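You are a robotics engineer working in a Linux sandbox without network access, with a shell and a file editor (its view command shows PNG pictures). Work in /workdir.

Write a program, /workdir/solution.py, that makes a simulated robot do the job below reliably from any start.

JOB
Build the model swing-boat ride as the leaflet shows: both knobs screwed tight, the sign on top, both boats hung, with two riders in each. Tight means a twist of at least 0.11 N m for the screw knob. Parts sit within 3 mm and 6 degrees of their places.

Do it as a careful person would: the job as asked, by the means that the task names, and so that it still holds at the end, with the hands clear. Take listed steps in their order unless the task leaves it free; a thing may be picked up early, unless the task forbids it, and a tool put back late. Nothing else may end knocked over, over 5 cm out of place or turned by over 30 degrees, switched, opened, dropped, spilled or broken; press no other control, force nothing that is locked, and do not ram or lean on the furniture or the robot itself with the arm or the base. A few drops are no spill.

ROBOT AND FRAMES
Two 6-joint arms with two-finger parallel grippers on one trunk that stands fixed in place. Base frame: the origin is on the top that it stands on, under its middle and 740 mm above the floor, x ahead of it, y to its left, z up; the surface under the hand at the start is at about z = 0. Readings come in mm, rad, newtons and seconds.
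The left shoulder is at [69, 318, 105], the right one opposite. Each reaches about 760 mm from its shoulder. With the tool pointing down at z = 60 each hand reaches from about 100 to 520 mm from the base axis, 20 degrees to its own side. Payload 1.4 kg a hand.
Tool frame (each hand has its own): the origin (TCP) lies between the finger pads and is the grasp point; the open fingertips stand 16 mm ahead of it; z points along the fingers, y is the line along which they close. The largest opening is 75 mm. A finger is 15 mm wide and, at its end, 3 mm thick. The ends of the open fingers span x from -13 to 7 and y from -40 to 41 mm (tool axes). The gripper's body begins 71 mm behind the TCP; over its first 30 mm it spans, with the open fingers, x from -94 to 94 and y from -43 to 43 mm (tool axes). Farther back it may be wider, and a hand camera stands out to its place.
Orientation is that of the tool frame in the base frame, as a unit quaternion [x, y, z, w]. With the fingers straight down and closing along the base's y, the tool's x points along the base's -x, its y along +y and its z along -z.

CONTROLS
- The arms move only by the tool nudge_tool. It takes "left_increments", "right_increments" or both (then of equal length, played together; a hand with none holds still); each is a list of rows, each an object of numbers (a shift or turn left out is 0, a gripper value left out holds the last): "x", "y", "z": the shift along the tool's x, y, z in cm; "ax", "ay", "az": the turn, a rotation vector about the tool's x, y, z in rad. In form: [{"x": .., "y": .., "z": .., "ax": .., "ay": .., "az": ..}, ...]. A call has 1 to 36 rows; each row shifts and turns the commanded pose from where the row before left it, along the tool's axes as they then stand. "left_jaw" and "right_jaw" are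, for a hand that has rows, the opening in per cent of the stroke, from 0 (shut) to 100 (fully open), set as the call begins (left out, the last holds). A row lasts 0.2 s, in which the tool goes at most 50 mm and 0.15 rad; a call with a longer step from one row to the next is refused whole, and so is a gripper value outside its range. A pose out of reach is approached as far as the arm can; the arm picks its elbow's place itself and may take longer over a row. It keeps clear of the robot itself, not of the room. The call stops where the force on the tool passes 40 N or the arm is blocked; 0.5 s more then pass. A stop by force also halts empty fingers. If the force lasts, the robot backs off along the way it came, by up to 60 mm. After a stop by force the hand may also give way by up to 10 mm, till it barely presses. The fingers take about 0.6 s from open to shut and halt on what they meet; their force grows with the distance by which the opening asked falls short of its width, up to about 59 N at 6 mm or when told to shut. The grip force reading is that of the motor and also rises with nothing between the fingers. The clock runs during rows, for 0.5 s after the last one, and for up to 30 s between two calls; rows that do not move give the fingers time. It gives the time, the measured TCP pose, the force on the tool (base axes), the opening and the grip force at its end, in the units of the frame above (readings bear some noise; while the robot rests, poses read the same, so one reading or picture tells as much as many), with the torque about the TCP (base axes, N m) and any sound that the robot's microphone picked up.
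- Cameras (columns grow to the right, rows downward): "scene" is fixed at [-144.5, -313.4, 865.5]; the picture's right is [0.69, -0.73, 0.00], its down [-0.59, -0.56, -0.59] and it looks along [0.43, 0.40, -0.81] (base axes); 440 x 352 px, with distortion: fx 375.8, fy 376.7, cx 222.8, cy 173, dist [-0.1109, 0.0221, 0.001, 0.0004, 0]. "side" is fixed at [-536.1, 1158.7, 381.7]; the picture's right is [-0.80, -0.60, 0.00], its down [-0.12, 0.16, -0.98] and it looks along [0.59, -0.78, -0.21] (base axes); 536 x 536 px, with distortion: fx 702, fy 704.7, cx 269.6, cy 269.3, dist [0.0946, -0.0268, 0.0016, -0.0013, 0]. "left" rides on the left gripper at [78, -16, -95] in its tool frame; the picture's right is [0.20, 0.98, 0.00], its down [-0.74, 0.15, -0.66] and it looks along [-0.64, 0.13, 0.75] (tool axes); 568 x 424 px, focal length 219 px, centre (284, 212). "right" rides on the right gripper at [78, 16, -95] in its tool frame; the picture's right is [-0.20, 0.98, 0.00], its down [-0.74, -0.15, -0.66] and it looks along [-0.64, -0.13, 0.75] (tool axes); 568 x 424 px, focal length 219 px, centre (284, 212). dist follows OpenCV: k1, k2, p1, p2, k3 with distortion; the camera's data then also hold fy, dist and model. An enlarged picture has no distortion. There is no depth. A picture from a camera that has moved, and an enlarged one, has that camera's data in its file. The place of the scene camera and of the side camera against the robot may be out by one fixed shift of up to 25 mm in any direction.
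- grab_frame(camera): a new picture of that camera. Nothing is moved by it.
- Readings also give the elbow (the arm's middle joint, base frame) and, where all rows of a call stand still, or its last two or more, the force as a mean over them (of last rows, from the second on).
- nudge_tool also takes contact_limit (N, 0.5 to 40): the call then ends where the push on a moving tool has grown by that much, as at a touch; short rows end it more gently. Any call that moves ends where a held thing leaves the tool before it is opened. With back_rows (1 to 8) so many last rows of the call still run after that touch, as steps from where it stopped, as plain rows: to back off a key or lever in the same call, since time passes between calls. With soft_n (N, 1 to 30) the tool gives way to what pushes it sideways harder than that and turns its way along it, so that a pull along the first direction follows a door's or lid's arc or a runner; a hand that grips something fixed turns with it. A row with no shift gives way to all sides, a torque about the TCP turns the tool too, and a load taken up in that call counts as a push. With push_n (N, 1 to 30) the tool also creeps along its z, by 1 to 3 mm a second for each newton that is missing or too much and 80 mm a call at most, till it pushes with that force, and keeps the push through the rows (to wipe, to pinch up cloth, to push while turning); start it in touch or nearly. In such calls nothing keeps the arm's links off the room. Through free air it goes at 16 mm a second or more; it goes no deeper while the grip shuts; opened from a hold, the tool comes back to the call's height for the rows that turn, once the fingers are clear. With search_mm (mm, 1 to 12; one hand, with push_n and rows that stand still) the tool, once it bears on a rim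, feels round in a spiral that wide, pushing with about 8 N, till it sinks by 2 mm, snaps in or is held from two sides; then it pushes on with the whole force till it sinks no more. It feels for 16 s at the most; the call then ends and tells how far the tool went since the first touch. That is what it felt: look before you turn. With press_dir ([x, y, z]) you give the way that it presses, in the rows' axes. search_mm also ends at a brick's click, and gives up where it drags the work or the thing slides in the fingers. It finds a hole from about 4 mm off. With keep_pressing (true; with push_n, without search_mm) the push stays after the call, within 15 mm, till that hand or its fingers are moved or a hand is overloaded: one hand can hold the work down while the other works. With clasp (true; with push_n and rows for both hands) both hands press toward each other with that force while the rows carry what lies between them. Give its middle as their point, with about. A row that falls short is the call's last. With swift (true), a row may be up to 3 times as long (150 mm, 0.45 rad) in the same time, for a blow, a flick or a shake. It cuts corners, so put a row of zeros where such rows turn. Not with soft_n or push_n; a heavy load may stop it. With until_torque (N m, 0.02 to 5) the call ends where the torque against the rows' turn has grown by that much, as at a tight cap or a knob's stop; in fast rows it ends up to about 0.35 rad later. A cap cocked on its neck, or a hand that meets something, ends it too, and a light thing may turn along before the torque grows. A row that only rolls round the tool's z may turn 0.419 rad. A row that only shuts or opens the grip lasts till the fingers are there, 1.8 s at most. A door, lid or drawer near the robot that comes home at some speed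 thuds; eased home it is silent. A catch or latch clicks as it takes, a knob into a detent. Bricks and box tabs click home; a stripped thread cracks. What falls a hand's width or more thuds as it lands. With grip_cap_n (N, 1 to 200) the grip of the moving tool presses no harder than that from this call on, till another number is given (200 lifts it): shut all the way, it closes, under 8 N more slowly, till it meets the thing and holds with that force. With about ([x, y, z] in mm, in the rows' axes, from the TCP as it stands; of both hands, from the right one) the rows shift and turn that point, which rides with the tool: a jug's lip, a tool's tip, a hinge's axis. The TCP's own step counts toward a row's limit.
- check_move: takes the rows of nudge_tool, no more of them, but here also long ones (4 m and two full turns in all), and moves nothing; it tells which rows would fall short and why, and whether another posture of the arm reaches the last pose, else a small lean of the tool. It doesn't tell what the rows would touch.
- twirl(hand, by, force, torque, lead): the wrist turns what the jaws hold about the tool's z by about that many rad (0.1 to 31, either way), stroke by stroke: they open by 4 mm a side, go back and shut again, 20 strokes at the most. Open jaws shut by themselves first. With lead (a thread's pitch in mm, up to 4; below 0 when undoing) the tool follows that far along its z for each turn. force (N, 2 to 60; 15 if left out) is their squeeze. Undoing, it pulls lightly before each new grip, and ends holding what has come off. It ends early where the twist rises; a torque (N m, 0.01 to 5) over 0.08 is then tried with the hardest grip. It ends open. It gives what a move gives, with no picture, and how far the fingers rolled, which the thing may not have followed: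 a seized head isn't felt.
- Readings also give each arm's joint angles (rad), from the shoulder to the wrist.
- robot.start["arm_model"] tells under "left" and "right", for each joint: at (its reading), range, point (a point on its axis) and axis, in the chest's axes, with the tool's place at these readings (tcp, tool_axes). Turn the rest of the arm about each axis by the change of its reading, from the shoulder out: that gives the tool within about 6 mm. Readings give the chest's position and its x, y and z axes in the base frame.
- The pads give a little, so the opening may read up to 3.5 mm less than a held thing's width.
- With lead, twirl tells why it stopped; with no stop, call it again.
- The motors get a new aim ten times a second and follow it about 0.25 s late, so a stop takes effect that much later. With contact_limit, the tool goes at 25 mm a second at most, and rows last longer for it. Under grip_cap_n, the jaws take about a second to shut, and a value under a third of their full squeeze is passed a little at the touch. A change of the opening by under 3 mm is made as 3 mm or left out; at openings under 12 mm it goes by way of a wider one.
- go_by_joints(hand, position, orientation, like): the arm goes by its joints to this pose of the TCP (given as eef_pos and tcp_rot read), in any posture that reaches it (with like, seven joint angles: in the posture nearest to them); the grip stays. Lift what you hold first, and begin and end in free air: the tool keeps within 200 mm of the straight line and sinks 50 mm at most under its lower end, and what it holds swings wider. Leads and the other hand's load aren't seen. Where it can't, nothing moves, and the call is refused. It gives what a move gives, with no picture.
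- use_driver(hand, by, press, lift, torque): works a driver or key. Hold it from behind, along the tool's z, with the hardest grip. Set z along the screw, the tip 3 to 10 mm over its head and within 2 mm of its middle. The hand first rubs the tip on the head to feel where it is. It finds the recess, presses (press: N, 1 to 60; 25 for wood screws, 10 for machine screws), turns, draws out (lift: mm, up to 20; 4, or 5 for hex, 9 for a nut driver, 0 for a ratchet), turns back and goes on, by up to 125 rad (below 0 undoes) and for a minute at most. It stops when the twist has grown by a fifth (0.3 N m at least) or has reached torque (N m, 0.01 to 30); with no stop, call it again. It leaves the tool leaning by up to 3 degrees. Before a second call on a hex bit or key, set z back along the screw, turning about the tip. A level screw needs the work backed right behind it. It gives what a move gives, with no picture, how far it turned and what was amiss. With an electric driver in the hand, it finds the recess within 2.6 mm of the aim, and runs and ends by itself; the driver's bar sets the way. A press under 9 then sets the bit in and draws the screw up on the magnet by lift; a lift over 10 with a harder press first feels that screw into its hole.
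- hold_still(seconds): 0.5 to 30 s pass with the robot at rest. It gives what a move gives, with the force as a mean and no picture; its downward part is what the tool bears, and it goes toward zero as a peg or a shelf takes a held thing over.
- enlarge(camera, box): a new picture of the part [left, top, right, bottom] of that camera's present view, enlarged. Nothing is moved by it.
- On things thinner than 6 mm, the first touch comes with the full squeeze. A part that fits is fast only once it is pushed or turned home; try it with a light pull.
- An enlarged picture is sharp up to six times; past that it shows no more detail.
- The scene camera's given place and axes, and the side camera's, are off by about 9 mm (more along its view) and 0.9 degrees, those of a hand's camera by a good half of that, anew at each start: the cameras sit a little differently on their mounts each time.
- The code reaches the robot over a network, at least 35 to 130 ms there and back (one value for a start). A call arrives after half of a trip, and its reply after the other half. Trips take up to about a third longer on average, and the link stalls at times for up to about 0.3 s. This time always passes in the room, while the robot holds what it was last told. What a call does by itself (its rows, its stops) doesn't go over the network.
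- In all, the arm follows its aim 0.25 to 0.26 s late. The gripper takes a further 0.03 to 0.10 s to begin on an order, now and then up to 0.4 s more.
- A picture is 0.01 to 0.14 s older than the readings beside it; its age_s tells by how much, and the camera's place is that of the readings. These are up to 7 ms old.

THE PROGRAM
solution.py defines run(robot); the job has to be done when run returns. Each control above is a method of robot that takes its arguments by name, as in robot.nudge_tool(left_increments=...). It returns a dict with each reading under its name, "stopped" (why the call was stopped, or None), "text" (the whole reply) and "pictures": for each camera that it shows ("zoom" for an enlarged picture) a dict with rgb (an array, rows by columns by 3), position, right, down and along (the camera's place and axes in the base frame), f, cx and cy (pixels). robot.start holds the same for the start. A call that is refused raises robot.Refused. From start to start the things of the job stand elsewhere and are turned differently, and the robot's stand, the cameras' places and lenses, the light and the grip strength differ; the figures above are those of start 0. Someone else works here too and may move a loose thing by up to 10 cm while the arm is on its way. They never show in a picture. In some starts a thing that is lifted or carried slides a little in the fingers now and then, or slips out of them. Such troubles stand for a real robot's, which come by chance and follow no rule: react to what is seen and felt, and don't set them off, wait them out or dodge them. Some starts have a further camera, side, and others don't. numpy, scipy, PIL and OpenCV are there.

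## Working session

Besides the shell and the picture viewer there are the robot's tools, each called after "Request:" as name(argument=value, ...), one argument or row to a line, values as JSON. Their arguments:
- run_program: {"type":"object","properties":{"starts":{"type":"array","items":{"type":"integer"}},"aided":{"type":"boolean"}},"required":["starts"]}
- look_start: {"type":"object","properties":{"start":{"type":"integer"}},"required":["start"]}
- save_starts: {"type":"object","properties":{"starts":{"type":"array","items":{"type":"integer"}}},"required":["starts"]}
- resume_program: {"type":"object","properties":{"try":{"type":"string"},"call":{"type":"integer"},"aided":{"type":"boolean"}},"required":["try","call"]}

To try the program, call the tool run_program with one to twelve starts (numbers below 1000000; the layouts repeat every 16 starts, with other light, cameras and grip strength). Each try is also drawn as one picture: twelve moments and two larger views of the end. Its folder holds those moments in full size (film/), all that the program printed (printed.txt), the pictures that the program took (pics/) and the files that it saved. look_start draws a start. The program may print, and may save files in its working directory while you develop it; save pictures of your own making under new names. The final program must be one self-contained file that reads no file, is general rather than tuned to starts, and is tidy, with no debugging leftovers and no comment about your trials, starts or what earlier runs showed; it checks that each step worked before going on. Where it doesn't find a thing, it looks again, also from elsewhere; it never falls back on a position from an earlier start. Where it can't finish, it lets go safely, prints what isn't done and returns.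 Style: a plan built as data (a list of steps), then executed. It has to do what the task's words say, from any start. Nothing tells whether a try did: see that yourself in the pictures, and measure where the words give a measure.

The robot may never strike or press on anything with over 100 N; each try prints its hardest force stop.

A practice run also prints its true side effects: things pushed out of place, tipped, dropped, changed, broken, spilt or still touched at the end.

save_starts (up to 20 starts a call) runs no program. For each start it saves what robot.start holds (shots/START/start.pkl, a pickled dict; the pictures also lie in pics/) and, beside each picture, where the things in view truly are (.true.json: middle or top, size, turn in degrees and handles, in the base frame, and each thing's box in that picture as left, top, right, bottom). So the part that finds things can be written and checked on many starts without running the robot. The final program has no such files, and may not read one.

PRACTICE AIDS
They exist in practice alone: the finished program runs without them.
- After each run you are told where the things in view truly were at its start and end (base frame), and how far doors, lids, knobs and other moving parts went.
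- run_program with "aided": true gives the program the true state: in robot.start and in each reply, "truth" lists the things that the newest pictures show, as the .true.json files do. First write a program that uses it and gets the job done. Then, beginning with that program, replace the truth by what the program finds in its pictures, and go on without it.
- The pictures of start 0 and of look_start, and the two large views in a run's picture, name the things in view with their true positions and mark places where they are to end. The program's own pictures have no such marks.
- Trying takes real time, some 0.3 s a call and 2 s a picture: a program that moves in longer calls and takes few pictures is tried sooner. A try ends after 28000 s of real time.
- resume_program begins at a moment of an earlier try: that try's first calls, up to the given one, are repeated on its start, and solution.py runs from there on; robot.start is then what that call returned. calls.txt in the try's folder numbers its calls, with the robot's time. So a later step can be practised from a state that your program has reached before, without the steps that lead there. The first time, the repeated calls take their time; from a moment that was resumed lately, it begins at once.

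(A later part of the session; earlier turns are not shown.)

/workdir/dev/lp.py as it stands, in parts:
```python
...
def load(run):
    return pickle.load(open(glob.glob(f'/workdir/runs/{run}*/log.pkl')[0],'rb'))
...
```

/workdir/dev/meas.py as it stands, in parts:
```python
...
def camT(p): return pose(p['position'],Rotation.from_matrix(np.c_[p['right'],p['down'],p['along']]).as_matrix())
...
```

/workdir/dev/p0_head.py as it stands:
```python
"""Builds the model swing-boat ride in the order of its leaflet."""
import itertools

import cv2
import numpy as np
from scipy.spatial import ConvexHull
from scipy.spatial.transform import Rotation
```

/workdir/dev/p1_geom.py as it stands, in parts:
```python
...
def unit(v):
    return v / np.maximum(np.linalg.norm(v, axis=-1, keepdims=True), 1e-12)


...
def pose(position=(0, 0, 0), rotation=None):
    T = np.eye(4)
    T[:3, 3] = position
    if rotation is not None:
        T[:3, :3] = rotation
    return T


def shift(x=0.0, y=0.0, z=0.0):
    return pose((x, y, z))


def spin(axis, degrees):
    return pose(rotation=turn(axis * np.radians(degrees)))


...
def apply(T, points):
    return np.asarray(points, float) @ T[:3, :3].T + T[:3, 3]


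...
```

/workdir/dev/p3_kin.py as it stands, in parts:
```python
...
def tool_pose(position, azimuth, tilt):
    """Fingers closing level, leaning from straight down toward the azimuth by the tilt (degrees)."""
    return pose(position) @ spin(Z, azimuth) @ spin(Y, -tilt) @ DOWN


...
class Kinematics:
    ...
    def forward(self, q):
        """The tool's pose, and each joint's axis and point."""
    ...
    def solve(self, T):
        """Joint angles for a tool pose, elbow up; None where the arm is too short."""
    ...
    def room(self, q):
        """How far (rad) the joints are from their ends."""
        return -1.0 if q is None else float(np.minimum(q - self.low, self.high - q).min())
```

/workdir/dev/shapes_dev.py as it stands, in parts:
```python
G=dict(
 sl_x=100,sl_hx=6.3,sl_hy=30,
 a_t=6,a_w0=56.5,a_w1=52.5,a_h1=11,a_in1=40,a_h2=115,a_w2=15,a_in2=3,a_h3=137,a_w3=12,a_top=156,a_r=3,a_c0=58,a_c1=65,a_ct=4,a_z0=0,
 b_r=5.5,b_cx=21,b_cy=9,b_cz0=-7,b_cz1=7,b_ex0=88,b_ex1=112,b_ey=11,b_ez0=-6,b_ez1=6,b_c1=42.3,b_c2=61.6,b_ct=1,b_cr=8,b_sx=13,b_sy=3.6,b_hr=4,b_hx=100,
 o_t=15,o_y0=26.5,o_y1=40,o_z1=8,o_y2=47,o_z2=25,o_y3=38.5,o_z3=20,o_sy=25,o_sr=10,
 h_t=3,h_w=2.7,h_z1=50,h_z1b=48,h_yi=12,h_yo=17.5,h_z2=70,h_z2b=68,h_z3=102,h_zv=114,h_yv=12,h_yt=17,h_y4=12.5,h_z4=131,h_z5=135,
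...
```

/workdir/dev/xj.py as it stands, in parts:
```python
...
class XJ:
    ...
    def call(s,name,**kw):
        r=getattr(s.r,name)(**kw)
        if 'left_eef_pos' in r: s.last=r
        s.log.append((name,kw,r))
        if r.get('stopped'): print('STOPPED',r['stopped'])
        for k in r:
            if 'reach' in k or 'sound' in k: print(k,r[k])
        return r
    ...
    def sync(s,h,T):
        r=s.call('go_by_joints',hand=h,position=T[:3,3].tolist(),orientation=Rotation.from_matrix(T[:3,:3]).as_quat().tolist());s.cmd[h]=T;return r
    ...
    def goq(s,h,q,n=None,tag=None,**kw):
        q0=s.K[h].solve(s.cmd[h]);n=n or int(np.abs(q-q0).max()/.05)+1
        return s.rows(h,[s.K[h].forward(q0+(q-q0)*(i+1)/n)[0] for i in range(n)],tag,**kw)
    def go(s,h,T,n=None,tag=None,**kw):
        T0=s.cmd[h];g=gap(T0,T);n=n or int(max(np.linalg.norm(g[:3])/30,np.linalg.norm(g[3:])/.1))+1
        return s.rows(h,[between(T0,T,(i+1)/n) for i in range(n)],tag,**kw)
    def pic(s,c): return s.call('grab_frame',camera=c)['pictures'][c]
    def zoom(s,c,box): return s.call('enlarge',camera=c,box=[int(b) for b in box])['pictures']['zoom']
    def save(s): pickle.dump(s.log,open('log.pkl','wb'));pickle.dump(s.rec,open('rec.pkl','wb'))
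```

```bash
cd /workdir/dev; cat > m1.py <<'EOF'
exec(open('/workdir/dev/meas2.py').read())
def ray(s,uv,cam='scene'):
    p=pickle.load(open(f'../shots/{s}/start.pkl','rb'))['pictures'][cam]
    Km=np.array([[p['f'],0,p['cx']],[0,p['fy'],p['cy']],[0,0,1]])
    n=cv2.undistortPoints(np.array([[uv]],float),Km,p['dist'])[0,0];T=camT(p)
    return T[:3,3],unit(T[:3,:3]@np.r_[n,1])
def tri(obs):
    A=0;b=0
    for s,uv in obs:
        o,d=ray(s,uv);M=np.eye(3)-np.outer(d,d);A=A+M;b=b+M@o
    return np.linalg.solve(A,b)
off=lambda s,u,v:(s,(u-440*(s%4),v-352*(s//4)))
print('foot',tri([off(0,165,268),off(3,1515,252),off(9,703,835),off(8,160,897),off(13,731,1223),off(15,1618,1253),off(2,1125,145)]))
print('head',tri([off(13,786,1110),off(15,1732,1085),off(11,1612,718),off(3,1370,100),off(10,1300,725)]))
print('knee',tri([off(13,790,1143),off(15,1728,1128),off(11,1615,752),off(3,1345,160)]))
EOF
python3 m1.py
cat > e4.py <<'EOF'
def run(robot):
    x=XJ(robot);rng=np.random.default_rng(1)
    tr=robot.start['truth'];G=lambda n:[np.array(t['centre']) for t in tr if t['name']==n]
    for h in('left','right'):
        T=x.T(h);x.sync(h,shift(0,0,45)@T)
        x.go(h,tool_pose((300,300 if h=='left' else -300,230),0,30)) if abs(T[1,3])<400 else (x.go(h,tool_pose((160,560,220),60,25)),x.go(h,tool_pose((300,300,230),0,30)))
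    for h,other in(('left','right'),('right','left')):
        K=x.K[h];home=x.cmd[h];n=0
        while n<(60 if h=='left' else 40):
            p=rng.uniform([150,0,100],[400,600,250]) if h=='left' else rng.uniform([150,-300,100],[400,200,250])
            az=np.degrees(np.arctan2(p[1]-K.points[0,1],p[0]-60))+rng.uniform(-100,100)
            T=tool_pose(p,az,rng.uniform(0,50))@spin(X,rng.uniform(-15,15));q=K.solve(T)
            if K.room(q)<.05: continue
            cam=T@pose((78,0,-95));look=T[:3,:3]@[-.35,0,.94]
            hit=cam[:3,3]-look*(cam[2,3]-20)/look[2]
            if look[2]>-.45 or not(150<hit[0]<430 and G('boat board')[0][1]-60<hit[1]<G('frame board')[0][1]+60): continue
            q0=K.solve(x.cmd[h]);ok=True
            pts=np.array([(a,b,c) for a,c in((7,16),(-94,-48),(7,-60),(95,-100),(-40,-20),(50,-110)) for b in(-65,0,65)])
            for t in np.linspace(0,1,25):
                P=apply(K.forward(q0+(q-q0)*t)[0],pts)
                if P[:,2].min()<80 or (P[:,0]>440+P[:,2]*.4).any() or np.hypot(P[:,0],P[:,1]).min()<110: ok=False
                for c in G('a-frame')+G('swing boat'):
                    if ((np.hypot(*(P[:,:2]-c[:2]).T)<75)&(P[:,2]<200)).any(): ok=False
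            if not ok: continue
            x.goq(h,q);x.pic(h);n+=1
        x.goq(h,K.solve(tool_pose((300,200 if h=='left' else -200,235),0,25)));x.goq(h,K.solve(tool_pose((280,G('ride base')[0][1] if h=='left' else -300,170),0,10)))
        for w in(100,55,15):
            x.call('nudge_tool',**{h+'_increments':[{}]*4,h+'_jaw':w});x.pic(h);x.zoom(h,[170,140,400,312])
        x.call('nudge_tool',**{h+'_increments':[{}]*4,h+'_jaw':100})
        x.goq(h,K.solve(tool_pose((200,480 if h=='left' else -400,250),50 if h=='left' else -40,35)))
    x.save()
EOF
cat p0_head.py p1_geom.py p3_kin.py xj.py e4.py > ../solution.py
```

```text
foot [-2.68  3.38 55.66]
head [-129.05   17.34  657.55]
knee [-166.55   33.7   553.25]
```

Request:
run_program(
  starts=[1,2,8],
  aided=true,
)

```text
start 1: the program crashed; ended at 0 s after 1 calls; force stops 0; side effects: none; picture: runs/007_start1/film.png
truly, at the start (base frame, mm): ride base middle [274.0, 270.0, 11.0], turned -81.0 degrees; a-frame middle [329.0, 589.0, 91.0], turned -87.0 degrees; a-frame middle [334.0, 490.0, 91.0], turned -87.0 degrees; cross beam middle [146.0, 550.0, 34.0], turned -87.0 degrees; swing boat middle [350.0, 55.0, 88.0], turned -90.0 degrees; swing boat middle [350.0, -45.0, 88.0], turned -90.0 degrees; rider doll middle [180.0, 70.0, 39.0], turned -90.0 degrees; rider doll middle [180.0, 15.0, 39.0], turned -90.0 degrees; rider doll middle [180.0, -40.0, 39.0], turned -90.0 degrees; rider doll middle [180.0, -95.0, 39.0], turned -90.0 degrees; ride sign middle [245.0, -15.0, 33.0], turned -90.0 degrees; screw knob middle [214.0, 584.0, 34.0], turned -87.0 degrees; screw knob middle [219.0, 484.0, 34.0], turned -87.0 degrees; swing-boat ride leaflet middle [545.0, 254.0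, 133.0], turned -91.0 degrees; frame board middle [256.0, 556.0, 14.0], turned -87.0 degrees; boat board middle [280.0, -15.0, 10.0], turned -90.0 degrees
truly, at the end (base frame, mm): ride base middle [274.0, 270.0, 11.0], turned -81.0 degrees; a-frame middle [329.0, 589.0, 91.0], turned -87.0 degrees; a-frame middle [334.0, 490.0, 91.0], turned -87.0 degrees; cross beam middle [146.0, 550.0, 34.0], turned -87.0 degrees; swing boat middle [350.0, 55.0, 88.0], turned -90.0 degrees; swing boat middle [350.0, -45.0, 88.0], turned -90.0 degrees; rider doll middle [180.0, 70.0, 39.0], turned -90.0 degrees; rider doll middle [180.0, 15.0, 39.0], turned -90.0 degrees; rider doll middle [180.0, -40.0, 39.0], turned -90.0 degrees; rider doll middle [180.0, -95.0, 39.0], turned -90.0 degrees; ride sign middle [245.0, -15.0, 33.0], turned -90.0 degrees; screw knob middle [214.0, 584.0, 34.0], turned -87.0 degrees; screw knob middle [219.0, 484.0, 34.0], turned -87.0 degrees; swing-boat ride leaflet middle [545.0, 254.0, 133.0], turned -91.0 degrees; frame board middle [256.0, 556.0, 14.0], turned -87.0 degrees; boat board middle [280.0, -15.0, 10.0], turned -90.0 degrees
Traceback (most recent call last):
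  File "solution.py", line 278, in run
    T=x.T(h);x.sync(h,shift(0,0,45)@T)
             ~~~~~~^^^^^^^^^^^^^^^^^^^
  File "solution.py", line 257, in sync
    r=s.call('go_by_joints',hand=h,position=T[:3,3].tolist(),orientation=Rotation.from_matrix(T[:3,:3]).as_quat().tolist());s.cmd[h]=T;return r
  File "solution.py", line 247, in call
    r=getattr(s.r,name)(**kw)
Refused: it found no way there; nothing moved

start 2: the program crashed; ended at 0 s after 1 calls; force stops 0; side effects: ride boat is still touched; picture: runs/007_start2/film.png
truly, at the start (base frame, mm): ride base middle [336.0, 77.0, 11.0], turned -89.0 degrees; a-frame middle [380.0, 386.0, 91.0], turned -93.0 degrees; a-frame middle [375.0, 286.0, 91.0], turned -93.0 degrees; cross beam middle [194.0, 365.0, 34.0], turned -93.0 degrees; swing boat middle [395.0, -138.0, 88.0], turned -87.0 degrees; swing boat middle [401.0, -238.0, 88.0], turned -87.0 degrees; rider doll middle [224.0, -133.0, 39.0], turned -87.0 degrees; rider doll middle [227.0, -188.0, 39.0], turned -87.0 degrees; rider doll middle [231.0, -243.0, 39.0], turned -87.0 degrees; rider doll middle [234.0, -298.0, 39.0], turned -87.0 degrees; ride sign middle [294.0, -214.0, 33.0], turned -87.0 degrees; screw knob middle [265.0, 392.0, 34.0], turned -93.0 degrees; screw knob middle [260.0, 292.0, 34.0], turned -93.0 degrees; boat board middle [329.0, -212.0, 10.0], turned -87.0 degrees; frame board middle [304.0, 360.0, 14.0], turned -93.0 degrees; swing-boat ride leaflet middle [612.0, 62.0, 133.0], turned -91.0 degrees
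truly, at the end (base frame, mm): ride base middle [336.0, 77.0, 11.0], turned -89.0 degrees; a-frame middle [380.0, 386.0, 91.0], turned -93.0 degrees; a-frame middle [375.0, 286.0, 91.0], turned -93.0 degrees; cross beam middle [194.0, 365.0, 34.0], turned -93.0 degrees; swing boat middle [395.0, -138.0, 88.0], turned -87.0 degrees; swing boat middle [401.0, -238.0, 88.0], turned -87.0 degrees; rider doll middle [224.0, -133.0, 39.0], turned -87.0 degrees; rider doll middle [227.0, -188.0, 39.0], turned -87.0 degrees; rider doll middle [231.0, -243.0, 39.0], turned -87.0 degrees; rider doll middle [234.0, -298.0, 39.0], turned -87.0 degrees; ride sign middle [294.0, -214.0, 33.0], turned -87.0 degrees; screw knob middle [265.0, 392.0, 34.0], turned -93.0 degrees; screw knob middle [260.0, 292.0, 34.0], turned -93.0 degrees; boat board middle [329.0, -212.0, 10.0], turned -87.0 degrees; frame board middle [304.0, 360.0, 14.0], turned -93.0 degrees; swing-boat ride leaflet middle [612.0, 62.0, 133.0], turned -91.0 degrees
Traceback (most recent call last):
  File "solution.py", line 278, in run
    T=x.T(h);x.sync(h,shift(0,0,45)@T)
             ~~~~~~^^^^^^^^^^^^^^^^^^^
  File "solution.py", line 257, in sync
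    r=s.call('go_by_joints',hand=h,position=T[:3,3].tolist(),orientation=Rotation.from_matrix(T[:3,:3]).as_quat().tolist());s.cmd[h]=T;return r
  File "solution.py", line 247, in call
    r=getattr(s.r,name)(**kw)
Refused: it found no way there; nothing moved

start 8: the program crashed; ended at 0 s after 1 calls; force stops 0; side effects: none; picture: runs/007_start8/film.png
truly, at the start (base frame, mm): ride base middle [229.0, 178.0, 11.0], turned -91.0 degrees; a-frame middle [345.0, 497.0, 91.0], turned -99.0 degrees; a-frame middle [328.0, 398.0, 91.0], turned -99.0 degrees; cross beam middle [157.0, 497.0, 34.0], turned -99.0 degrees; swing boat middle [345.0, -23.0, 88.0], turned -88.0 degrees; swing boat middle [348.0, -123.0, 88.0], turned -88.0 degrees; rider doll middle [175.0, -13.0, 39.0], turned -88.0 degrees; rider doll middle [177.0, -68.0, 39.0], turned -88.0 degrees; rider doll middle [178.0, -123.0, 39.0], turned -88.0 degrees; rider doll middle [180.0, -178.0, 39.0], turned -88.0 degrees; ride sign middle [242.0, -96.0, 33.0], turned -88.0 degrees; screw knob middle [231.0, 515.0, 34.0], turned -99.0 degrees; screw knob middle [215.0, 417.0, 34.0], turned -99.0 degrees; swing-boat ride leaflet middle [556.0, 150.0, 133.0], turned -92.0 degrees; frame board middle [266.0, 479.0, 14.0], turned -99.0 degrees; boat board middle [277.0, -95.0, 10.0], turned -88.0 degrees
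truly, at the end (base frame, mm): ride base middle [229.0, 178.0, 11.0], turned -91.0 degrees; a-frame middle [345.0, 497.0, 91.0], turned -99.0 degrees; a-frame middle [328.0, 398.0, 91.0], turned -99.0 degrees; cross beam middle [157.0, 497.0, 34.0], turned -99.0 degrees; swing boat middle [345.0, -23.0, 88.0], turned -88.0 degrees; swing boat middle [348.0, -123.0, 88.0], turned -88.0 degrees; rider doll middle [175.0, -13.0, 39.0], turned -88.0 degrees; rider doll middle [177.0, -68.0, 39.0], turned -88.0 degrees; rider doll middle [178.0, -123.0, 39.0], turned -88.0 degrees; rider doll middle [180.0, -178.0, 39.0], turned -88.0 degrees; ride sign middle [242.0, -96.0, 33.0], turned -88.0 degrees; screw knob middle [231.0, 515.0, 34.0], turned -99.0 degrees; screw knob middle [215.0, 417.0, 34.0], turned -99.0 degrees; swing-boat ride leaflet middle [556.0, 150.0, 133.0], turned -92.0 degrees; frame board middle [266.0, 479.0, 14.0], turned -99.0 degrees; boat board middle [277.0, -95.0, 10.0], turned -88.0 degrees
Traceback (most recent call last):
  File "solution.py", line 278, in run
    T=x.T(h);x.sync(h,shift(0,0,45)@T)
             ~~~~~~^^^^^^^^^^^^^^^^^^^
  File "solution.py", line 257, in sync
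    r=s.call('go_by_joints',hand=h,position=T[:3,3].tolist(),orientation=Rotation.from_matrix(T[:3,:3]).as_quat().tolist());s.cmd[h]=T;return r
  File "solution.py", line 247, in call
    r=getattr(s.r,name)(**kw)
Refused: it found no way there; nothing moved
```

```bash
cd /workdir; ls; ls dev runs; cat dev/p0_head.py dev/p1_geom.py
```

```text
dev
pics
runs
shots
solution.py
start0
dev:
b1.py
bundle.py
e1.py
e2.py
e3.py
e4.py
g1.py
k1.py
k2.py
k3.py
kin.py
lp.py
m1.py
meas.py
meas2.py
mont.py
p0_head.py
p1_geom.py
p2_vision.py
p3_kin.py
shapes_dev.py
xj.py
xlib.py

runs:
002_start6
003_start14
004_start1
005_start1
006_start1
007_start1
007_start2
007_start8
"""Builds the model swing-boat ride in the order of its leaflet."""
import itertools

import cv2
import numpy as np
from scipy.spatial import ConvexHull
from scipy.spatial.transform import Rotation


# ---------------------------------------------------------------- geometry

X, Y, Z = np.eye(3)


def unit(v):
    return v / np.maximum(np.linalg.norm(v, axis=-1, keepdims=True), 1e-12)


def turn(vector):
    """Rotation matrix of a rotation vector (rad)."""
    return cv2.Rodrigues(np.asarray(vector, float))[0]


def turn_of(matrix):
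    """Rotation vector (rad) of a rotation matrix."""
    return Rotation.from_matrix(matrix[:3, :3]).as_rotvec()


def pose(position=(0, 0, 0), rotation=None):
    T = np.eye(4)
    T[:3, 3] = position
    if rotation is not None:
        T[:3, :3] = rotation
    return T


def shift(x=0.0, y=0.0, z=0.0):
    return pose((x, y, z))


def spin(axis, degrees):
    return pose(rotation=turn(axis * np.radians(degrees)))


def inverse(T):
    return pose(-T[:3, :3].T @ T[:3, 3], T[:3, :3].T)


def apply(T, points):
    return np.asarray(points, float) @ T[:3, :3].T + T[:3, 3]


def small(step):
    """Pose of six numbers: a shift (mm) and a rotation vector (rad)."""
    return pose(step[:3], turn(step[3:]))


def gap(A, B):
    """Shift and rotation vector, in the common frame's axes, that take pose A to pose B."""
    return np.r_[B[:3, 3] - A[:3, 3], turn_of(B[:3, :3] @ A[:3, :3].T)]


def between(A, B, part):
    step = gap(A, B) * part
    return pose(A[:3, 3] + step[:3], turn(step[3:]) @ A[:3, :3])


def heading(T):
    return np.degrees(np.arctan2(T[1, 0], T[0, 0]))


def lean(T):
    return np.degrees(np.arccos(np.clip(T[2, 2], -1, 1)))


class Solid:
    """A convex piece of one colour."""

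    def __init__(self, points, colour):
        points = np.asarray(points, float)
        hull = ConvexHull(points)
        _, first, face = np.unique(hull.equations.round(5) + 0.0, axis=0, return_index=True, return_inverse=True)
        self.planes, self.colour = hull.equations[first], colour
        self.corners = points[hull.vertices]
        self.middle = (self.corners.min(0) + self.corners.max(0)) / 2
        self.radius = np.linalg.norm(self.corners - self.middle, axis=1).max()
        face = face.ravel()
        self.edges = [(points[a], points[b], self.planes[face[i], :3], self.planes[face[j], :3])
                      for i, corners in enumerate(hull.simplices)
                      for k, j in enumerate(hull.neighbors[i]) if i < j and face[i] != face[j]
                      for a, b in [np.delete(corners, k)]]

    def depth(self, points):
        """How far outside (above 0) or inside (below 0) the points lie."""
        return (points @ self.planes[:, :3].T + self.planes[:, 3]).max(1)

    def hit(self, origin, rays):
        """Distance along each unit ray to the piece, inf where it misses."""
        found = np.full(len(rays), np.inf)
        to_middle = self.middle - origin
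        near = np.flatnonzero(to_middle @ to_middle - np.maximum(rays @ to_middle, 0) ** 2 < self.radius ** 2)
        if len(near):
            slope = rays[near] @ self.planes[:, :3].T
            reach = -(self.planes[:, :3] @ origin + self.planes[:, 3]) / np.where(abs(slope) < 1e-9, 1e-9, slope)
            enter = np.where(slope < -1e-9, reach, 0).max(1)
            leave = np.where(slope < -1e-9, np.inf, reach).min(1)
            found[near] = np.where(enter < leave, enter, np.inf)
        return found


def box(x, y, z, colour):
    return Solid([(a, b, c) for a in x for b in y for c in z], colour)


def slab(outline, axis, half, colour):
    """An outline (across, up), thickened along the x (0) or y (1) axis."""
    return Solid([(s, a, up) if axis == 0 else (a, s, up) for a, up in outline for s in (-half, half)], colour)


def circle(radius, count=24):
    angle = (np.arange(count) + 0.5) * 2 * np.pi / count
    return radius * (1 + (np.pi / count) ** 2 / 3) * np.c_[np.cos(angle), np.sin(angle)]


def lathe(profile, colour, axis=2, count=24):
    """A turned piece from (radius, height) pairs, round the z (2) or x (0) axis."""
    return Solid([(a, b, h) if axis == 2 else (h, a, b) for r, h in profile for a, b in circle(r, count)], colour)


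def oblong(half_x, half_y):
    return np.array([(-half_x, -half_y), (half_x, -half_y), (half_x, half_y), (-half_x, half_y)], float)


class Shape:
    """A thing's solids and the rims of its holes, with points spread along all their edges."""

    def __init__(self, solids, rims=(), spacing=1.5):
        self.solids = solids
        rows = []
        for index, solid in enumerate(solids):
            rows += [(a, b, m, n, index, False) for a, b, m, n in solid.edges]
        for index, outline, height in rims:
            loop = np.c_[outline, np.full(len(outline), height)]
            rows += [(a, b, Z, unit(np.cross(Z, b - a)), index, True) for a, b in zip(loop, np.roll(loop, -1, 0))]
        counts = [max(1, round(np.linalg.norm(row[1] - row[0]) / spacing)) for row in rows]
        start, end, first, second, owner, rim = (np.repeat(np.array(column), counts, axis=0) for column in zip(*rows))
        points = start + (end - start) * np.concatenate([(np.arange(n) + 0.5) / n for n in counts])[:, None]
        free = np.all([solid.depth(points) > -0.2 for solid in solids], axis=0)
        self.points, self.tangents = points[free], unit(end - start)[free]
        self.first, self.second, self.owner, self.rim = first[free], second[free], owner[free], rim[free]
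        self.corners = np.vstack([solid.corners for solid in solids])
        self.middle = (self.corners.min(0) + self.corners.max(0)) / 2
        self.radius = np.linalg.norm(self.corners - self.middle, axis=1).max()

    def depth(self, points):
        return np.min([solid.depth(points) for solid in self.solids], axis=0)
```

```bash
cd /workdir; cat dev/p2_vision.py dev/p3_kin.py
```

```text
# ---------------------------------------------------------------- seeing

# Colour: hue range (degrees), saturation range and brightness range.
COLOURS = {
    "green": ((95, 175), (0.2, 2), (0.08, 2)),
    "red": ((-20, 11), (0.36, 2), (0.15, 2)),
    "yellow": ((38, 68), (0.33, 2), (0.35, 2)),
    "orange": ((8, 31), (0.62, 2), (0.4, 2)),
    "blue": ((-155, -110), (0.3, 2), (0.12, 2)),
    "wood": ((16, 40), (0.27, 0.75), (0.15, 2)),
    "white": ((-999, 999), (-1, 0.22), (0.5, 2)),
    "dark": ((-999, 999), (-1, 2), (-1, 0.36)),
}
SOFTNESS = (5.0, 0.12, 0.15)


def likeness(rgb, colour):
    """How well (0 to 1) pixels, as floats from 0 to 1, match a named colour."""
    hsv = cv2.cvtColor(rgb, cv2.COLOR_RGB2HSV)
    hsv[..., 0] = (hsv[..., 0] + 180) % 360 - 180
    match = 1.0
    for k, (low, high) in enumerate(COLOURS[colour]):
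        match = match * np.clip(0.5 + np.minimum(hsv[..., k] - low, high - hsv[..., k]) / SOFTNESS[k], 0, 1)
    return match


class Picture:
    """An undistorted picture; points are given in the camera's frame (right, down, along)."""

    def __init__(self, data):
        self.rgb = data["rgb"].astype(np.float32) / 255
        self.f, self.centre = data["f"], np.array([data["cx"], data["cy"]]) - 0.5
        self.size = np.array(self.rgb.shape[1::-1])

    def project(self, points):
        return points[..., :2] / np.maximum(points[..., 2:], 1e-3) * self.f + self.centre

    def rays(self, pixels):
        return unit(np.c_[(pixels - self.centre) / self.f, np.ones(len(pixels))])

    def holds(self, pixels, margin=0):
        return np.all((pixels >= margin) & (pixels <= self.size - 1 - margin), axis=-1)

    def sample(self, pixels):
        pixels = pixels.astype(np.float32)
        return cv2.remap(self.rgb, pixels[..., 0], pixels[..., 1], cv2.INTER_LINEAR, borderMode=cv2.BORDER_REPLICATE)


def cast(rays, scene):
    """Distance to, and colour of, what each ray from the camera meets first; scene lists (shape, pose)."""
    nearest, colour = np.full(len(rays), np.inf), np.full(len(rays), "", dtype="U8")
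    for shape, T in scene:
        middle = apply(T, shape.middle)
        near = np.flatnonzero(middle @ middle - np.maximum(rays @ middle, 0) ** 2 < shape.radius ** 2)
        if len(near):
            origin, local = inverse(T)[:3, 3], rays[near] @ T[:3, :3]
            for solid in shape.solids:
                distance = solid.hit(origin, local)
                first = distance < nearest[near]
                nearest[near[first]], colour[near[first]] = distance[first], solid.colour
    return nearest, colour


def outline(picture, shape, T, scene, most=220):
    """Edge points of a shape that should show in the picture: indices, and outward normals in it."""
    view = shape.points - inverse(T)[:3, 3]
    facing = np.sum(view * shape.first, 1), np.sum(view * shape.second, 1)
    index = np.flatnonzero(np.where(shape.rim, facing[0] < -0.15 * np.linalg.norm(view, axis=1),
                                    facing[0] * facing[1] < 0))
    points = apply(T, shape.points[index])
    pixels = picture.project(points)
    keep = (points[:, 2] > 15) & picture.holds(pixels, 4)
    keep &= np.array([solid.colour in COLOURS for solid in shape.solids])[shape.owner[index]]
    index, points, pixels = index[keep], points[keep], pixels[keep]
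    if not len(index):
        return index, pixels
    ahead = picture.project(points + 0.1 * shape.tangents[index] @ T[:3, :3].T) - pixels
    normals = unit(ahead[:, ::-1] * [1, -1])
    outward = np.where(shape.rim[index, None], shape.second[index], shape.first[index] + shape.second[index])
    middles = apply(T, np.array([solid.middle for solid in shape.solids])[shape.owner[index]])
    inner = np.where(shape.rim[index, None], points - 0.1 * outward @ T[:3, :3].T, points + 0.01 * (middles - points))
    normals *= np.where(np.sum((picture.project(inner) - pixels) * normals, 1) > 0, -1, 1)[:, None]
    cell = np.c_[pixels // 2.5, np.round(normals)].astype(int)
    pick = np.sort(np.unique(cell, axis=0, return_index=True)[1])
    pick = pick[np.linspace(0, len(pick) - 1, min(len(pick), 2 * most)).astype(int)]
    index, points, pixels, normals = index[pick], points[pick], pixels[pick], normals[pick]

    distance = np.linalg.norm(points, axis=1)
    own = np.array([solid.colour for solid in shape.solids])[shape.owner[index]]
    depth, colour = cast(picture.rays(np.vstack([pixels - 1.5 * normals, pixels + 2.5 * normals])), scene)
    (inside, outside), (near, far) = colour.reshape(2, -1), depth.reshape(2, -1)
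    slack = np.where(shape.rim[index], 3 + 20 * distance / picture.f, 0)
    keep = (inside == own) & (cast(unit(points), scene)[0] > distance - 1.5)
    keep &= np.where(shape.rim[index], (outside == own) & (np.minimum(near, far) > distance - slack),
                     (outside != own) & (far > distance - 6))
    pick = np.flatnonzero(keep)
    pick = pick[np.linspace(0, len(pick) - 1, min(len(pick), most)).astype(int)]
    return index[pick], normals[pick]


def find_edges(picture, pixels, normals, colours, rims, reach):
    """Searches along each normal for the thing's edge: offsets (px) and how clear each edge is (0 to 1)."""
    band = 3
    offsets = np.arange(-reach - band - 1, reach + band + 2)
    line = pixels[:, None] + offsets[None, :, None] * normals[:, None]
    across = (normals[:, ::-1] * [1, -1])[:, None]
    rgb = sum(picture.sample(line + side * across) for side in (-1, 0, 1)) / np.float32(3)
    level = np.zeros(rgb.shape[:2])
    for colour in set(colours):
        level[colours == colour] = likeness(rgb[colours == colour], colour)
    total, light = np.cumsum(level, 1), np.cumsum(rgb[..., 1] + 0.02, 1)
    at = np.arange(band + 1, len(offsets) - band - 1)
    step = (total[:, at - 1] - total[:, at - band - 1] - total[:, at + band] + total[:, at]) / band
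    inner, outer = light[:, at + band] - light[:, at], light[:, at - 1] - light[:, at - band - 1]
    hollow = np.clip(3 * (1 - inner / outer), 0, 1) * (total[:, at - 1] - total[:, at - band - 1]) / band
    slope = np.zeros(rgb.shape[:2])
    slope[:, 1:-1] = np.linalg.norm(rgb[:, 2:] - rgb[:, :-2], axis=2)
    clear = np.maximum(np.where(rims[:, None], hollow, step), 0) * np.clip(slope[:, at] / 0.15, 0, 1)
    clear *= picture.holds(line[:, at], 2)
    score = clear * (1 + slope[:, at]) * np.exp(-0.5 * (offsets[at] / (reach + 1)) ** 2)
    rows, best = np.arange(len(pixels)), score.argmax(1)
    around = at[best, None] + np.arange(-1, 2)
    peak = np.take_along_axis(around, slope[rows[:, None], around].argmax(1)[:, None], 1)[:, 0]
    before, top, after = (slope[rows, peak + k] for k in (-1, 0, 1))
    fine = np.clip(0.5 * (after - before) / np.maximum(2 * top - before - after, 1e-3), -0.7, 0.7)
    return offsets[peak] + fine, clear[rows, best]


# ---------------------------------------------------------------- the arms' kinematics

JOINTS = [0, 1, 3, 4, 5, 6]
DOWN = np.diag([-1.0, 1.0, -1.0, 1.0])


def tool_pose(position, azimuth, tilt):
    """Fingers closing level, leaning from straight down toward the azimuth by the tilt (degrees)."""
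    return pose(position) @ spin(Z, azimuth) @ spin(Y, -tilt) @ DOWN


def wrap(angle):
    return (angle + np.pi) % (2 * np.pi) - np.pi


class Kinematics:
    """One arm as its motors read it: a turning base, three parallel hinges and a two-joint wrist."""

    def __init__(self, model, chest):
        self.at = np.array(model["at"])[JOINTS]
        self.low, self.high = np.array(model["range"])[JOINTS].T
        self.points = np.array(model["point"])[JOINTS] + chest
        self.axes = unit(np.array(model["axis"])[JOINTS])
        self.tool = pose(np.add(model["tcp"], chest), Rotation.from_matrix(np.transpose(model["tool_axes"])).as_matrix())
        self.crosses = np.cross(self.axes[:, None], -np.eye(3))
        along = np.linalg.lstsq(np.c_[self.axes[4], -self.axes[5]], self.points[5] - self.points[4], rcond=None)[0]
        wrist = self.points[4] + along[0] * self.axes[4]
        self.wrist = apply(inverse(self.tool), wrist)
        self.roll_axis, self.bend_axis = self.axes[5] @ self.tool[:3, :3], self.axes[4] @ self.tool[:3, :3]
        out = np.cross(self.axes[1], Z)
        self.azimuth = np.arctan2(out[1], out[0])
        flat = lambda v: v @ out + 1j * v[..., 2]
        chain = flat(np.vstack([self.points[1:4], wrist]) - self.points[0])
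        self.shoulder, self.links = chain[0], np.diff(chain)
        self.bend_way = np.sign(np.cross(self.axes[4], self.axes[5]) @ self.axes[1])
        self.roll_way = flat(self.axes[5])
        self.bend = np.arcsin(self.axes[5] @ self.axes[1])
        self.bend_flat = flat(self.axes[4])

    def forward(self, q):
        """The tool's pose, and each joint's axis and point."""
        angle = (q - self.at)[:, None, None]
        turns = np.eye(3) + np.sin(angle) * self.crosses + (1 - np.cos(angle)) * self.crosses @ self.crosses
        R, t, axes, points = np.eye(3), np.zeros(3), np.zeros((6, 3)), np.zeros((6, 3))
        for j in range(6):
            axes[j], points[j] = R @ self.axes[j], R @ self.points[j] + t
            R = R @ turns[j]
            t = points[j] - R @ self.points[j]
        return pose(t, R) @ self.tool, axes, points

    def jacobian(self, q, point=None):
        """Shift of a point riding on the tool, and the tool's turn, for each joint's turn."""
        T, axes, points = self.forward(q)
        return np.vstack([np.cross(axes, (T[:3, 3] if point is None else point) - points).T, axes.T])

    def solve(self, T):
        """Joint angles for a tool pose, elbow up; None where the arm is too short."""
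        wrist = apply(T, self.wrist) - self.points[0]
        azimuth = np.arctan2(wrist[1], wrist[0])
        out = np.array([np.cos(azimuth), np.sin(azimuth), 0])
        side, roll_axis = np.cross(Z, out), T[:3, :3] @ self.roll_axis
        pitch = (roll_axis @ out + 1j * roll_axis[2]) / self.roll_way
        pitch /= abs(pitch) + 1e-12
        span = wrist @ out + 1j * wrist[2] - pitch * self.links[2] - self.shoulder
        upper, fore = abs(self.links[:2])
        cosine = (abs(span) ** 2 + upper ** 2 - fore ** 2) / (2 * abs(span) * upper)
        if abs(cosine) > 1:
            return None
        elbow = upper * span / abs(span) * np.exp(1j * np.arccos(cosine))
        hinges = np.diff(np.r_[0, -np.angle([elbow / self.links[0], (span - elbow) / self.links[1], pitch])])
        bend_axis = (pitch * self.bend_flat).real * out + (pitch * self.bend_flat).imag * Z
        carried = T[:3, :3] @ self.bend_axis
        change = np.r_[(azimuth - self.azimuth) * self.axes[0, 2], hinges,
                       (np.arcsin(np.clip(roll_axis @ side, -1, 1)) - self.bend) * self.bend_way,
                       np.arctan2(np.cross(bend_axis, carried) @ roll_axis, bend_axis @ carried)]
        middle = (self.low + self.high) / 2
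        return middle + wrap(self.at + change - middle)

    def room(self, q):
        """How far (rad) the joints are from their ends."""
        return -1.0 if q is None else float(np.minimum(q - self.low, self.high - q).min())
```

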